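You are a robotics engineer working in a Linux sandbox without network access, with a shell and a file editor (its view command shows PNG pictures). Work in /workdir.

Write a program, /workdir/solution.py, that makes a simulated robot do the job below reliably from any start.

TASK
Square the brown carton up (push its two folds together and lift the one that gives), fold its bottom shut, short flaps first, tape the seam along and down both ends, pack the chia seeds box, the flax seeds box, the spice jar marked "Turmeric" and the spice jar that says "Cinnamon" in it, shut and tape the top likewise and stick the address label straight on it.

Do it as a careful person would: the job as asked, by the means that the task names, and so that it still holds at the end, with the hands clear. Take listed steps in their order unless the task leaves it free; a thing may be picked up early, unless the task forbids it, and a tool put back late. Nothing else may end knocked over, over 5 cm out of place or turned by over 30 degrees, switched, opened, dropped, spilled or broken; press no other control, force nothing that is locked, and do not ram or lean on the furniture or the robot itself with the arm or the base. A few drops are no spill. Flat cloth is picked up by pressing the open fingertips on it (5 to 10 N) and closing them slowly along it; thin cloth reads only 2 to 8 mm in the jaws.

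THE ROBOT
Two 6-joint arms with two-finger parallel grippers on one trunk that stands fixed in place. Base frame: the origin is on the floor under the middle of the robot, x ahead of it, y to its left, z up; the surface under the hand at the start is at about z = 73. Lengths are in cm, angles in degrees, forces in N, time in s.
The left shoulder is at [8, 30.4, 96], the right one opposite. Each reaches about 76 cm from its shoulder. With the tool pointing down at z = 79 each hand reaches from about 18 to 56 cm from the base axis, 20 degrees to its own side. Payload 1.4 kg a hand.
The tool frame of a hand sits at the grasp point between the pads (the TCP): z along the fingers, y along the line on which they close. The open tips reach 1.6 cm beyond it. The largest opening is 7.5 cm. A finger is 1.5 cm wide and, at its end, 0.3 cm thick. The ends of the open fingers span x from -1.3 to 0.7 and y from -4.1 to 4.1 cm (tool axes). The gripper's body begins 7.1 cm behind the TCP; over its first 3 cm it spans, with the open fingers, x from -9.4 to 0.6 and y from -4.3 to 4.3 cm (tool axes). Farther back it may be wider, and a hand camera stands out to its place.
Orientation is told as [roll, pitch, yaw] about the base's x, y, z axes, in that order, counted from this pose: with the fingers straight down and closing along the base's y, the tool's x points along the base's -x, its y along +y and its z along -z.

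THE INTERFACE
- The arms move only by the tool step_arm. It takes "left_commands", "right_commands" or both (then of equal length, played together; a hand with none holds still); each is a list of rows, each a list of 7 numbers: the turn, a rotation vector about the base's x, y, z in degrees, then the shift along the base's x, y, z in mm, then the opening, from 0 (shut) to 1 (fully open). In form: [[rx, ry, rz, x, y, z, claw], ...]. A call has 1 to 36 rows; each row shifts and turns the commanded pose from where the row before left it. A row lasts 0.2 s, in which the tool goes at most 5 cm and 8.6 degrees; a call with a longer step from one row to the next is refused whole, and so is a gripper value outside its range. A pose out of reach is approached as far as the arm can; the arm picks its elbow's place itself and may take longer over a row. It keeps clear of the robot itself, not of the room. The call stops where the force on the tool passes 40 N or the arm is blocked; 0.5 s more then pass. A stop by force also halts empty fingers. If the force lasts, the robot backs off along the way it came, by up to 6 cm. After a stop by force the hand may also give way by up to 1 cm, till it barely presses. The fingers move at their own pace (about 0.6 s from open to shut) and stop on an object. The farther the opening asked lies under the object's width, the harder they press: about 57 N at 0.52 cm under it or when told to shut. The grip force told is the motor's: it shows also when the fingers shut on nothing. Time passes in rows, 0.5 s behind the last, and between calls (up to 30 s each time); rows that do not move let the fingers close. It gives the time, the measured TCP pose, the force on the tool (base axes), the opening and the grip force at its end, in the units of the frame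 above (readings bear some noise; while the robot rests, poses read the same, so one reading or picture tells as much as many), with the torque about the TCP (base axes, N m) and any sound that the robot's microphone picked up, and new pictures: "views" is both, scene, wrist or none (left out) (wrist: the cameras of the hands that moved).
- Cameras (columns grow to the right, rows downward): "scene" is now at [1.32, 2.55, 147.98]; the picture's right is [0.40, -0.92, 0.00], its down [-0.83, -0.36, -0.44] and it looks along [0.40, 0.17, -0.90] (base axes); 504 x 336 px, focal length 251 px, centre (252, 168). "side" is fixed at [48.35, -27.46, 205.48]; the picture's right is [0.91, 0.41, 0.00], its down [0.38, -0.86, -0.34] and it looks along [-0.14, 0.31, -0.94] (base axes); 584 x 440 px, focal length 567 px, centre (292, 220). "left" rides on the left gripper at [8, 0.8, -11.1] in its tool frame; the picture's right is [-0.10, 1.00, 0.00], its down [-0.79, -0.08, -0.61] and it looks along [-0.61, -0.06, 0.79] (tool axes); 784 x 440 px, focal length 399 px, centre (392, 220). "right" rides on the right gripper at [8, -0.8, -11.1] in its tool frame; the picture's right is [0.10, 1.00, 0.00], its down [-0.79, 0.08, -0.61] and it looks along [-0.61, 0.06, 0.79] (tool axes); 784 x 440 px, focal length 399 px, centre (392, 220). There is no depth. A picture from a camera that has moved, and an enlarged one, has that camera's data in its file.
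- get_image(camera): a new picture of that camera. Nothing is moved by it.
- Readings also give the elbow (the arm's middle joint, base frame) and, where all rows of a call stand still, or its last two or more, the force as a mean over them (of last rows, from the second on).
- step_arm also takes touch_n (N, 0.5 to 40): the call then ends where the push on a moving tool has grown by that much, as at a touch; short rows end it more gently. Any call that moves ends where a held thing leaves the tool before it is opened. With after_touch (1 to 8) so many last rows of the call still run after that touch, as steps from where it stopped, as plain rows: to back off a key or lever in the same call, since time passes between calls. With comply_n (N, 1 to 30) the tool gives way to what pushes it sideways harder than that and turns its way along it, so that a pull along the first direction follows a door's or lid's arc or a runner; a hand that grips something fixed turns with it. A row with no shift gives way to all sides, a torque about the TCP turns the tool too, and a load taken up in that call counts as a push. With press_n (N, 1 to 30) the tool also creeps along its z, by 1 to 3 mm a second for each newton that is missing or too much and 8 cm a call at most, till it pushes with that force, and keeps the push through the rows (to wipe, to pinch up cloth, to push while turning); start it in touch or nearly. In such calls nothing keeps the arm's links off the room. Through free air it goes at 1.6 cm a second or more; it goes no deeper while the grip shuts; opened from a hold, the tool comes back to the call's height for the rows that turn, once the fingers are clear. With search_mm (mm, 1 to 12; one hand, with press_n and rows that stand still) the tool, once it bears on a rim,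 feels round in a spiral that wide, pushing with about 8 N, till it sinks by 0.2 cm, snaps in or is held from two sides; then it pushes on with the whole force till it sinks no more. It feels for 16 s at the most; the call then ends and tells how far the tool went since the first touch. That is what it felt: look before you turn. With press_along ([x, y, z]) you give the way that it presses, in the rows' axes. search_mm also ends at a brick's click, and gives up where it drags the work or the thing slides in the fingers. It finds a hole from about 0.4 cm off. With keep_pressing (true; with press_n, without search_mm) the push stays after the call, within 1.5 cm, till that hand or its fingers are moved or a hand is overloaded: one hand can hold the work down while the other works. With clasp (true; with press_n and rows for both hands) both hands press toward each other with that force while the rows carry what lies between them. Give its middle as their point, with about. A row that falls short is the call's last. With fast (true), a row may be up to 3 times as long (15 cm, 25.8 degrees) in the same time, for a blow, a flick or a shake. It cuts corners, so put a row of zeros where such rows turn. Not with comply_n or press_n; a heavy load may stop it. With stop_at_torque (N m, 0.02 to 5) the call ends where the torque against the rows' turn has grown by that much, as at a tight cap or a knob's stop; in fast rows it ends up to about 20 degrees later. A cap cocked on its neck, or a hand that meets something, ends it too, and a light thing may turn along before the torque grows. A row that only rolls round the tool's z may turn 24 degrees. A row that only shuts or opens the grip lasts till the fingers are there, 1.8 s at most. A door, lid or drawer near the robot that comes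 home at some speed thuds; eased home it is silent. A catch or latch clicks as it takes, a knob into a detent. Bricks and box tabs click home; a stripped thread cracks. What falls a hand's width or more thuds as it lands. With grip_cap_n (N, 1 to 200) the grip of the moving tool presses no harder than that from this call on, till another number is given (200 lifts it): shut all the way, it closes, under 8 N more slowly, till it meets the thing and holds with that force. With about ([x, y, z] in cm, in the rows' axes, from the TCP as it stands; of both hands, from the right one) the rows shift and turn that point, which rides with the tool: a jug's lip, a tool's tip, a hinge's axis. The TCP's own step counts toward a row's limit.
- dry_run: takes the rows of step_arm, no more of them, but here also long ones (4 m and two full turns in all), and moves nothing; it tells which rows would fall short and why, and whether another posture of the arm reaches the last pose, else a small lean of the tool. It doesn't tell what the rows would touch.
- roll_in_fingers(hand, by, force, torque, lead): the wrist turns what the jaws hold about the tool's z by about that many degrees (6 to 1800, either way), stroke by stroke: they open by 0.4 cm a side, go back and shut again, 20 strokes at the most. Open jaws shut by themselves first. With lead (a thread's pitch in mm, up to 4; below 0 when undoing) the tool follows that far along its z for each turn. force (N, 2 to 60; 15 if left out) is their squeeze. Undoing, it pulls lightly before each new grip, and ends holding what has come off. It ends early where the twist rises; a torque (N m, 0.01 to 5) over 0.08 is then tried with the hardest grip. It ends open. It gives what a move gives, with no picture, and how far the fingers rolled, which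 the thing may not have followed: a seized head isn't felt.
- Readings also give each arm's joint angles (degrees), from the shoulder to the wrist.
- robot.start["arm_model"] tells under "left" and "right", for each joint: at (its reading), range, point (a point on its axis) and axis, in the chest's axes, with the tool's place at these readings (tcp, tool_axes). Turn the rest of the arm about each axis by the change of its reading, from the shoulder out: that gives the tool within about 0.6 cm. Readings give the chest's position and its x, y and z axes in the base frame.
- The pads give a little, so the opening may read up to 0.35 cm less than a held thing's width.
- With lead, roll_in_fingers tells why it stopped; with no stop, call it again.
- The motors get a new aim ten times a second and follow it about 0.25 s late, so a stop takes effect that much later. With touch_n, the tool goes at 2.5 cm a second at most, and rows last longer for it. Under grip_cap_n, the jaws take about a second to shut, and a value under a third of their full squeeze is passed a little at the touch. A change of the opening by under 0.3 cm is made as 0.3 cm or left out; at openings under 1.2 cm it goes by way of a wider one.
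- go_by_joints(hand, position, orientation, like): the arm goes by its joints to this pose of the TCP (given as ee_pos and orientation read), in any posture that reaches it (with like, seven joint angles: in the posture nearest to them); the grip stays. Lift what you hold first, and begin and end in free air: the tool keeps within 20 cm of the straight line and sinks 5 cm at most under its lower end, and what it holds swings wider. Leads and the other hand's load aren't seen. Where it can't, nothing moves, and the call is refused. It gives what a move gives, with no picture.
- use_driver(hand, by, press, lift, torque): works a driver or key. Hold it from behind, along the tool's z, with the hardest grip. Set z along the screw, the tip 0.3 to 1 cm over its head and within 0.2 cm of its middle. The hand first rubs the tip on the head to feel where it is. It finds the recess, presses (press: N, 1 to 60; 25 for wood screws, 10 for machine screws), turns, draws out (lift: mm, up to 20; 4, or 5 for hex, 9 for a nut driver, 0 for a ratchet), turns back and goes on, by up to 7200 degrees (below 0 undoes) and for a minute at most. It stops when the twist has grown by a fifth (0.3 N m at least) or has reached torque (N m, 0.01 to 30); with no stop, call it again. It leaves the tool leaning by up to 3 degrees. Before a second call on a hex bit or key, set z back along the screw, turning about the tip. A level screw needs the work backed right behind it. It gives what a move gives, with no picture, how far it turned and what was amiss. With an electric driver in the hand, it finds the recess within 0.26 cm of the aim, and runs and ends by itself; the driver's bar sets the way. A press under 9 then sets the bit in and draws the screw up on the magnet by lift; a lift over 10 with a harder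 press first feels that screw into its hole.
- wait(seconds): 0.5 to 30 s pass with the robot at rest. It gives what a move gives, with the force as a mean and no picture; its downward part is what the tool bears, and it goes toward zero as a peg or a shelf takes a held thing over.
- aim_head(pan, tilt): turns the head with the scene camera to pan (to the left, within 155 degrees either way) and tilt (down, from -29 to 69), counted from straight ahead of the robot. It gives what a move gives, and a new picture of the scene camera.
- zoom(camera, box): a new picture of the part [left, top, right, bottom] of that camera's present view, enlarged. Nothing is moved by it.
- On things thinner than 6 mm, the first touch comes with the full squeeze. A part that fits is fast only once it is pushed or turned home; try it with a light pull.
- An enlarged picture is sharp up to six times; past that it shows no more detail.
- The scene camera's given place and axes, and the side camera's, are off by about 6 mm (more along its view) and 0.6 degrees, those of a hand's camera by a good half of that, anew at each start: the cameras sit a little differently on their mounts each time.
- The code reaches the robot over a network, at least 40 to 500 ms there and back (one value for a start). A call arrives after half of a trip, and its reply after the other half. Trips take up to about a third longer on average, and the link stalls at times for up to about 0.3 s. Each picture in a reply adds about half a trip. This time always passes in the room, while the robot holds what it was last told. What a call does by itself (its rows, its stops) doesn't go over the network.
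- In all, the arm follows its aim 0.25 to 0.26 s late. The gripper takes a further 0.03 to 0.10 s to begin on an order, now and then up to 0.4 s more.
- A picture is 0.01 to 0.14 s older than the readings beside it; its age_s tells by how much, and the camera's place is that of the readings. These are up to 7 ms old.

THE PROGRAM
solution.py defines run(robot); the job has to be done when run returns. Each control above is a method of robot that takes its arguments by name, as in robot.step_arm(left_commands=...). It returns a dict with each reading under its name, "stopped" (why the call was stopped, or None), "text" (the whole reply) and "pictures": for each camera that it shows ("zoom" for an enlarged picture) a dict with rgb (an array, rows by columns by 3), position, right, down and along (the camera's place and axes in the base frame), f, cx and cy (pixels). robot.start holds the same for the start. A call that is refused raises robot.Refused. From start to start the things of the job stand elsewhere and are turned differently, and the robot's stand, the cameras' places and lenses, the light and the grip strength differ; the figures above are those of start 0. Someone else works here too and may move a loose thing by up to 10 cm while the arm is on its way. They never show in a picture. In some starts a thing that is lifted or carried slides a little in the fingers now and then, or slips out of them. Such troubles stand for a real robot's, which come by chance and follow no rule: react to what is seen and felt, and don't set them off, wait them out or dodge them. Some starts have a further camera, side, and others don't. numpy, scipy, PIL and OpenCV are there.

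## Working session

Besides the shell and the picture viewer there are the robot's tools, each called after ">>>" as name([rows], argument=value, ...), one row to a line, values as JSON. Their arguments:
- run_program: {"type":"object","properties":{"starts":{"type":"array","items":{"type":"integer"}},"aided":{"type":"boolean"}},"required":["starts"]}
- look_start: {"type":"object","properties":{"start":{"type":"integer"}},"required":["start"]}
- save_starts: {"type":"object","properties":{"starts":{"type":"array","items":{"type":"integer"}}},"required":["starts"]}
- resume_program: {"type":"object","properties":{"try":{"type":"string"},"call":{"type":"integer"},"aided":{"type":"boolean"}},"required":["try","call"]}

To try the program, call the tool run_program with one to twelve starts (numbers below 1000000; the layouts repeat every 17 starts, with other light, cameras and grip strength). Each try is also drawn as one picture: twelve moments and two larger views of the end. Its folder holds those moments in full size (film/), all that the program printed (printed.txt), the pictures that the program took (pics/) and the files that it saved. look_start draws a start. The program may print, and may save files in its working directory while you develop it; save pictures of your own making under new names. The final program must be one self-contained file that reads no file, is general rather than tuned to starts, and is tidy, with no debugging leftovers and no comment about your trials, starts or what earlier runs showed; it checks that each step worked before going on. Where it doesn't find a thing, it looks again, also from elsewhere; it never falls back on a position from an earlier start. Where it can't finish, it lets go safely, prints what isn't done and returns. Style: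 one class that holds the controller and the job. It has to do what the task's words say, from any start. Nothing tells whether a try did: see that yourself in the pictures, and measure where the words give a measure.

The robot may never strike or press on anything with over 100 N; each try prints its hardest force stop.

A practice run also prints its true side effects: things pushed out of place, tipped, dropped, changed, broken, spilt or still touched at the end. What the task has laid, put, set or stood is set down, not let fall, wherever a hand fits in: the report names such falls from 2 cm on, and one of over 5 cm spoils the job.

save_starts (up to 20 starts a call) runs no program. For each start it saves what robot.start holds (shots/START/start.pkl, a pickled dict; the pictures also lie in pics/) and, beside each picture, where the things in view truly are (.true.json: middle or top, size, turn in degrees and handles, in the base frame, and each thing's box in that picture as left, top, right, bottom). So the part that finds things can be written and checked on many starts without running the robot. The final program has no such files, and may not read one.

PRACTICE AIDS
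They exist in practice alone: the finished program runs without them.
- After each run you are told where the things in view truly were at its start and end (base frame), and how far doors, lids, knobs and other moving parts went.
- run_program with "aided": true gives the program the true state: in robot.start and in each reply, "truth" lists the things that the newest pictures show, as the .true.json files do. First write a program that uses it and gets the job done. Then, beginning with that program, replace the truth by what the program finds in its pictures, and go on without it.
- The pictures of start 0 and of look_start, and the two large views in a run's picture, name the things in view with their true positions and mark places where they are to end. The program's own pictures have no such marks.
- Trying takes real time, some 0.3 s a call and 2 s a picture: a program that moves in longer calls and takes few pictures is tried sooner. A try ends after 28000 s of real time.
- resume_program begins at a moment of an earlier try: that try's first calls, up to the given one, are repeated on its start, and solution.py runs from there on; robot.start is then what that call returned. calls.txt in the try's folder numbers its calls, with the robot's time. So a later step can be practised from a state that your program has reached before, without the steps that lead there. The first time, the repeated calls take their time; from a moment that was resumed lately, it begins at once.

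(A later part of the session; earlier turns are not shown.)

```bash
cd /workdir
cat > lg <<'EOF'
#!/bin/bash
# lg run_start from_pattern lines : compact log
sed -n "/$2/,\$p" /workdir/runs/$1/log.txt | grep -v "^   roll\|^   confirm\|^   overlap\|^   check\|^   width\|^   down" | sed 's/; the commanded pose.*//; s/"left joints allow.*//; s/\.\]/]/g; s/\. / /g; s/  */ /g' | cut -c1-${4:-190} | head -${3:-30}
EOF
chmod +x lg; echo 34; ./lg 079_start34 05tape 12; echo 48; ./lg 079_start48 12fold 8;  echo 43; ./lg 079_start43 00look 12; grep -h "^   overlap" runs/079*/log.txt | awk '{printf "%.1f\n",$2}' | sort | uniq -c | tr '\n' ';'; grep -h " m q=" runs/079*/log.txt | sed 's/.*m q=\([0-9.]*\).*/\1/' | awk '{printf "%.1f\n",$1}' | sort | uniq -c | tr '\n' ';'
```

```text
34
[326] 05tapebott t=908 real=1160 cpu=107
 m q=0.52 at [ 47.7 -15.6 79.8] yaw -91.8 skew 90 up [ 0 0 0 -0] [337] C=[41.5, -15.3, 86.5] yaw -91.0 tilt 180 backB=90 frontB=90 leftB=90 rightW=90
 SEARCH q=1.44 at [ 41.6 -15.3 79.8] yaw -91.1 skew 90 up [ 0 -0 0 -0] [344] C=[41.5, -15.3, 86.5] yaw -91.0 tilt 180 rightW=90
[344] 06tipover t=955 real=1232 cpu=123
[344] in ['set_upright', 'stand_up', 'best', 'best']
 TROUBLE found no way to stand the carton up
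 SEARCH q=1.44 at [ 41.6 -15.3 79.8] yaw -91.2 skew 90 up [-0 -0 -0 -0] [358] C=[41.5, -15.3, 86.5] yaw -91.0 tilt 180 rightW=90
[358] in ['set_upright', 'stand_up', 'best', 'best']
 TROUBLE found no way to stand the carton up
 SEARCH q=1.44 at [ 41.6 -15.3 79.8] yaw -91.2 skew 90 up [-0 -0 -0 -0] [372] C=[41.5, -15.3, 86.5] yaw -91.0 tilt 180 rightW=90
[372] in ['set_upright', 'stand_up', 'best', 'best']
 TROUBLE found no way to stand the carton up
48
[408] 12foldshortopflap t=1106 real=1403 cpu=95
 m q=1.15 at [ 44.4 -20 78.2] yaw -50.2 skew 90 up [-1 58 -1 63] [421] C=[49.0, -15.5, 78.0] yaw -50.0 tilt 90 rightT=59
xxxxx[429] in ['shut_long_flaps', 'fold_long_flap', 'turn_flap', 'best', 'best']
 TROUBLE found no way to fold a flap
 SEARCH q=1.18 at [ 44.5 -20 78.2] yaw -49.8 skew 90 up [-3 59 1 62] [445] C=[49.0, -15.5, 78.0] yaw -50.0 tilt 90 rightT=59
xxxxx[452] in ['shut_long_flaps', 'fold_long_flap', 'turn_flap', 'best', 'best']
 TROUBLE found no way to fold a flap
 SEARCH q=1.17 at [ 44.5 -20 78.2] yaw -49.8 skew 90 up [-1 59 1 62] [468] C=[49.0, -15.5, 78.0] yaw -50.0 tilt 90 rightT=59
43
[66] 00looktablover t=156 real=234 cpu=37
 pinned 0.21 0.02
 m q=1.32 at [ 50.9 -12.8 79.8] yaw -89.2 skew 18 up [-0 0 -0 -0] [103] C=[50.1, -13.8, 73.2] yaw -89.0 tilt 0
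 m q=1.24 at [ 51.9 -15.5 79.8] yaw -83.1 skew 82 up [-0 0 -0 -0] [117] C=[51.0, -15.7, 73.2] yaw -83.0 tilt 0
 why right #4 -0.82: margin -6@0 q=[ 3 60 31 87 109 86] jump 14 room 3.7@13 (solid 6.9 ball 51/63 at [ 57 -16 99] box [80 20 88] [12.8 28.8 15 ]) z=[ 0.04 -0.33 -0.94] x=[-0.11 0.94 -0.33]
 why right #3 -1.09: margin -8@0 q=[ 0 63 27 89 101 83] jump 16 room 5.3@13 (solid 8.8 ball 60/63 at [ 17 -27 103] box [-6 0 85] [23.6 43 4.8]) z=[ 0.02 -0.19 -0.98] x=[-0.12 0.97 -0.2 ]
[117] in ['square_up', 'overbend', 'choose', 'best', 'best']
 TROUBLE found no way to push the fold
 SEARCH q=1.30 at [ 51.8 -14.8 79.8] yaw -83.0 skew 79 up [ 0 0 -0 -0] [132] C=[51.0, -15.7, 73.2] yaw -83.0 tilt 0
 why right #4 -0.73: margin -5@0 q=[ 3 60 33 87 109 86] jump 13 room 1.6@13 (solid 5.7 ball 51/63 at [ 57 -13 99] box [80 20 88] [12.8 28.8 15 ]) z=[ 0.04 -0.33 -0.94] x=[-0.12 0.94 -0.33]
 why right #3 -0.99: margin -7@0 q=[ -0 62 29 89 101 83] jump 15 room 3.3@13 (solid 7.4 ball 51/63 at [ 57 -16 99] box [80 20 88] [12.8 28.8 15 ]) z=[ 0.02 -0.19 -0.98] x=[-0.12 0.97 -0.2 ]
[132] in ['square_up', 'overbend', 'choose', 'best', 'best']
      1 0.3;      3 0.7;     24 0.8;     90 0.9;     62 1.0;      5 0.0;      2 0.3;      1 0.5;      1 0.9;      1 1.0;     28 1.1;     96 1.2;     51 1.3;     18 1.4;
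```

```bash
cd /workdir && ls && wc -l src/*.py && cat lg
```

```text
S.py
__pycache__
build
dev
exp
last
lg
lib.py
mk
pics
py
runs
shots
solution.py
src
start0
tools
view
   272 src/a_geometry.py
   221 src/b_models.py
   245 src/b_vision.py
   311 src/c_control.py
    82 src/d_capture.py
    95 src/e_calibrate.py
   234 src/f_survey.py
   165 src/g_open.py
   158 src/h_carry.py
   117 src/i_fold.py
    95 src/j_gun.py
   143 src/j_tape.py
   102 src/k_pack.py
   121 src/l_label.py
   110 src/m_job.py
     4 src/z_run.py
  2475 total
#!/bin/bash
# lg run_start from_pattern lines : compact log
sed -n "/$2/,\$p" /workdir/runs/$1/log.txt | grep -v "^   roll\|^   confirm\|^   overlap\|^   check\|^   width\|^   down" | sed 's/; the commanded pose.*//; s/"left joints allow.*//; s/\.\]/]/g; s/\. / /g; s/  */ /g' | cut -c1-${4:-190} | head -${3:-30}
```

```bash
cd /workdir && cat src/m_job.py src/z_run.py src/i_fold.py
```

```text
    # ------------------------------------------------------------ the job

    def set_upright(self, place):
        """Stands the lying carton up at a place."""
        for _ in range(3):
            if not lying(self.carton):
                return
            before = self.carton
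            self.stand_up(*self.free_place(*place))
            self.check_carton(before, flaps=5)
        raise Trouble('the carton does not stand')

    def lay_over(self):
        """Tips the carton, whose upper end is taped shut, on to its side."""
        for _ in range(3):
            if lying(self.carton):
                return
            before = self.carton
            self.tumble_carton((50, self.free_place(46, -16, -90)[1]))
            self.check_carton(before, skew=0)
        raise Trouble('the carton does not tip over')

    def back_off(self, hand):
        """Lets go of a flap and draws the hand a little away from all that it is near."""
        frame = self.aim[hand][0]
        if not self.load[hand] and self.opening[hand] == 0 and self.width(hand) > .1:
            self.grip(hand, min(self.width(hand) + 1.5, FULL_OPENING))
        directions = unit([Z, Z - frame[:3, 2], .2 * Z - frame[:3, 2], Z - X, Z + Y, Z - Y])
        ways = shift(directions[:, None] * np.array([1, 2.5, 4, 6])[:, None]) @ frame
        angles, margin = self.solve(hand, ways)
        room = np.minimum(self.clearance(hand, angles, self.obstacles()), 2).mean(1)
        if room.max() < 2 and margin.min(1).max() > 0:
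            self.move(hand, *ways[np.argmax(room - 9 * (margin.min(1) < 0))], step=1.2)

    def put_down(self, hand):
        """Sets what a hand holds back where it was taken; the label stays in the fingers."""
        name = self.load[hand]['name']
        if name == 'tape gun':
            self.lay_gun(self.things[name])
        elif name != 'label':
            down = self.load[hand]['taken']
            self.travel(hand, shift(6 * Z) @ down)
            self.move(hand, down, step=.8, hold=2)
            self.load[hand] = None
            self.grip(hand, 6.2)
            self.note_thing(name, self.things[name])
            self.move(hand, shift(7 * Z) @ down)

    def free_hands(self):
        """Stops all pushing, sets down what the hands hold and parks them."""
        self.follow({hand: [self.hand_pose(hand)] for hand in SIDE}, step=3)
        for hand in SIDE:
            if self.load[hand] and self.load[hand]['name'] != 'label' and self.width(hand) < 1:
                self.load[hand] = None
        for hand in sorted(SIDE, key=lambda hand: bool(self.load[hand])):
            self.back_off(hand)
        for hand in sorted(SIDE, key=lambda hand: bool(self.load[hand])):
            if self.load[hand]:
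                self.put_down(hand)
            self.park(hand)

    def recover(self):
        """Frees the hands and looks where everything is now."""
        self.free_hands()
        if self.solids['unknown']:
            return
        picture = self.overview()
        self.take_tone_of_wood(picture)
        peeled = self.label_plan and self.label_plan['peeled']
        self.find_things([name for name in THINGS if name not in self.packed and not (name == 'label' and peeled)], picture)
        self.search(self.find_gun, picture, self.solids['trays'][1][0][:3, 3])
        may_tip = self.carton['skew'] > 75 if lying(self.carton) else self.carton['upper'].min() > 80 and not self.packed
        self.find_carton(self.carton, *[tipped(self.carton, *WORK_SPOT[:2])] * bool(may_tip))

    def steps(self):
        def closing(end):
            return [(f'fold the short {end} flaps', self.shut_short_flaps), (f'fold the long {end} flaps', self.shut_long_flaps),
                    (f'tape the {end}', self.tape_shut)]

        return [('look the table over', self.survey), ('square the carton up', self.square_up),
                ('stand the carton bottom up', lambda: self.set_upright(FOLDING_PLACE)), *closing('bottom'),
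                ('tip the carton over', self.lay_over), ('stand the carton upright', lambda: self.set_upright(PACKING_PLACE)),
                *((f'pack the {name}', lambda name=name: self.pack(name)) for name in PLACES), *closing('top'),
                ('stick the label on', self.stick_label), ('put the tape gun back', self.return_gun),
                ('take the hands away', self.park)]

    def insist(self, step):
        """Tries a step a few times. Returns None once it has worked, else what went wrong."""
        for attempt in range(5):
            self.whim = .12 * attempt
            try:
                if attempt:
                    self.recover()
                step()
                return None
            except (Trouble, self.robot.Refused) as error:
                trouble = str(error)
                self.note('TROUBLE', trouble)
        return trouble

    def do_job(self):
        steps = self.steps()
        for index, (_, step) in enumerate(steps):
            trouble = self.insist(step)
            if trouble:
                self.insist(self.free_hands)
                print(f'Gave up: {trouble}. Not done:', ', '.join(name for name, _ in steps[index:]))
                return
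        print('The carton is packed, taped and labelled.')


def run(robot):
    CartonPacker(robot).do_job()

    # ------------------------------------------------------------ folding the flaps

    def with_flaps(self, angles, *walls):
        """The carton's states with these upper flaps at each of the angles."""
        chosen = np.isin(range(4), walls)
        return [dict(self.carton, upper=np.where(chosen, angle, self.carton['upper'])) for angle in angles]

    def fold_short_flaps(self, limit):
        """Pushes both short flaps in at once, so that the pushes cancel, as far as the limit allows."""
        first = self.carton['upper'][[RIGHT, LEFT]].min()
        pushed = np.linspace(first, limit, 10)
        angles = np.r_[first - 25, first - 25, pushed, np.linspace(limit, .55 * limit, 4)[1:], .55 * limit]
        lifts = np.r_[5, np.zeros(len(angles) - 2), 7]
        panels = moving_panels(self.with_flaps(np.maximum(angles, first), RIGHT, LEFT))
        lean, slant, roll = grid([20, 28, 35, 45], [-.1, .15, .35], [0, 30, -30, 60, -60, 90, -90, 180])
        ways, pushes, other = {}, {}, ()
        for hand, wall in ('left', LEFT), ('right', RIGHT):
            flaps = flap_frame(self.carton, wall, angles)
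            inwards = wall_frames(self.carton)[wall][:3, 1]
            along = np.outer(sin(lean), inwards) - np.outer(cos(lean), Z) + np.outer(slant, self.carton['frame'][:3, 1])
            tips = apply(flaps, (0, -.7, 5.3)) + np.outer(lifts, Z)
            grips = tool(along, -inwards, np.zeros(3)) @ turn(Z, roll)
            ways[hand] = self.choose('fold the short flaps', hand, shift(tips) @ grips[:, None],
                                     self.obstacles(['carton']) + list(panels.values()),
                                     abs(lean - 35) / 40 + abs(slant - .15) + abs(sin(roll)) / 2, opening=0, tips=8, other=other)
            other = self.along(hand, ways[hand], 0)
            forces = 4.5 * np.minimum((pushed - first) / 20, 1)[:, None] * flaps[2:12, :3, 1]
            pushes[hand] = [pushing(frame, force) for frame, force in zip(ways[hand][2:], forces)]
        for hand, way in ways.items():
            self.travel(hand, way[0], 0, hold=0)
        self.confirm_carton()
        self.follow({hand: way[1:2] for hand, way in ways.items()}, step=1.5)
        self.follow(pushes, step=.8)
        self.call('wait', seconds=8)
        self.follow({hand: way[12:] for hand, way in ways.items()}, step=1.5)
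        self.carton, = self.with_flaps([.63 * limit], RIGHT, LEFT)

    def hold_short_flaps(self):
        """Presses both short flaps down with the open right fingers, on the near side of the seam. Returns the way out."""
        across, lean, side = grid([-1.6, -2.2, -2.8], [10, 16, 22, 28], [1, -1])
        grips = tool(np.outer(sin(lean), Y) - np.outer(cos(lean), Z), np.outer(side, Y), np.outer(across, Y))
        ways = carton_top(self.carton) @ shift(np.outer([9, 4, 2, -.6], Z)) @ grips[:, None]
        panels = carton_panels(self.with_flaps([120], RIGHT, LEFT)[0])
        way = self.choose('hold the short flaps', 'right', ways, self.obstacles(['carton']) + list(panels.values()),
                          abs(across + 2.8) + abs(lean - 22) / 20, opening=FULL_OPENING, tips=2, other=())
        self.park('left')
        self.travel('right', way[0], FULL_OPENING, hold=0)
        self.move('right', way[1], way[2], pushing(way[3], -7 * Z), step=.8, hold=2)
        self.carton, = self.with_flaps([92], RIGHT, LEFT)
        return way[2::-1]

    def turn_flap(self, hand, wall, ways, rating, cost, gap, torque):
        """Pinches a flap and turns it about its crease, on which the hand presses; it is held a while to take the bend."""
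        crease = flap_frame(self.carton, wall, 0)

        def turns(way):
            at = apply(np.linalg.inv(way[2]) @ crease, apply(np.linalg.inv(crease), way[2][:3, 3])[0] * X)
            return [pushing(frame, -down * Z, at, -share * torque * crease[:3, 0])
                    for frame, down, share in zip(way[2:], [6] * 6 + [3, 0], [0] + [1] * 5 + [.4, 0])]

        way = ways[self.best('fold a flap', rating, cost, lambda k: {hand: [*ways[k], *turns(ways[k])]})]
        self.take_flap(hand, way, gap)
        self.move(hand, *turns(way)[:6])
        self.call('wait', seconds=6)
        self.move(hand, *turns(way)[6:])
        self.leave_flap(hand, way)

    def tuck_short_flap(self, wall):
        """Bends a short flap in between the long ones, where it keeps the open tube from shearing."""
        states = self.with_flaps(np.r_[np.linspace(self.carton['upper'][wall], 52, 6), 42, 30], wall)
        ways, rating, along, depth, lean = self.flap_grips('right', wall, states, 3.2)
        self.turn_flap('right', wall, ways, rating, abs(along) / 20 + depth / 5 + abs(lean) / 200, 3.2, 24)
        self.carton = states[-1]

    def fold_long_flap(self, wall):
        """Takes a long flap by its left end and turns it down."""
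        first = self.carton['upper'][wall]
        gap = 3.2 if first < 20 else 2.4
        states = [dict(state, upper=np.maximum(state['upper'], (-90, 105, -90, 105)))
                  for state in self.with_flaps(np.r_[np.linspace(first, 75, 6), 60, 45], wall)]
        ways, rating, along, depth, lean = self.flap_grips('left', wall, states, gap, brush=.3)
        rating = np.where((abs(along) > 5) & (along * lean < 0), rating, -1)
        self.turn_flap('left', wall, ways, rating, abs(abs(lean) - 62) / 60 + depth / 4 - abs(along) / 10, gap, 35)
        self.carton, = self.with_flaps([42], wall)

    def shut_short_flaps(self):
        """Folds both short flaps until they stay bent in far enough for the long ones to go over them."""
        for _ in range(7):
            if self.carton['upper'][[RIGHT, LEFT]].min() > 48:
                return
            if abs(wrap(yaw_of(self.carton['frame']) + 87, 180)) > 22:
                self.place_carton(*self.free_place(*FOLDING_PLACE))
            self.face_carton(-90)
            upright = [wall for wall in (RIGHT, LEFT) if self.carton['upper'][wall] < 16]
            if upright and self.carton['lower'].min() < 80:
                self.tuck_short_flap(upright[0])
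            else:
                self.fold_short_flaps(102)
            self.check_carton(flaps=(3, 12, 3, 12))
        raise Trouble('the short flaps do not stay in')

    def shut_long_flaps(self):
        """Turns the carton for taping and folds the long flaps over the short ones."""
        for _ in range(7):
            self.place_carton(*self.free_place(*TAPING_PLACE))
            near, right, far, left = self.carton['upper']
            if min(near, far) > 28 and near + far > 68:
                return
            if min(right, left) < 72 and max(near, far) < 20:
                way_out = self.hold_short_flaps()
                self.fold_long_flap(FAR)
                self.move('right', *way_out)
            else:
                self.fold_long_flap(NEAR if near < far else FAR)
            self.check_carton(flaps=(5, 6, 5, 6))
        raise Trouble('the long flaps do not stay in')
```

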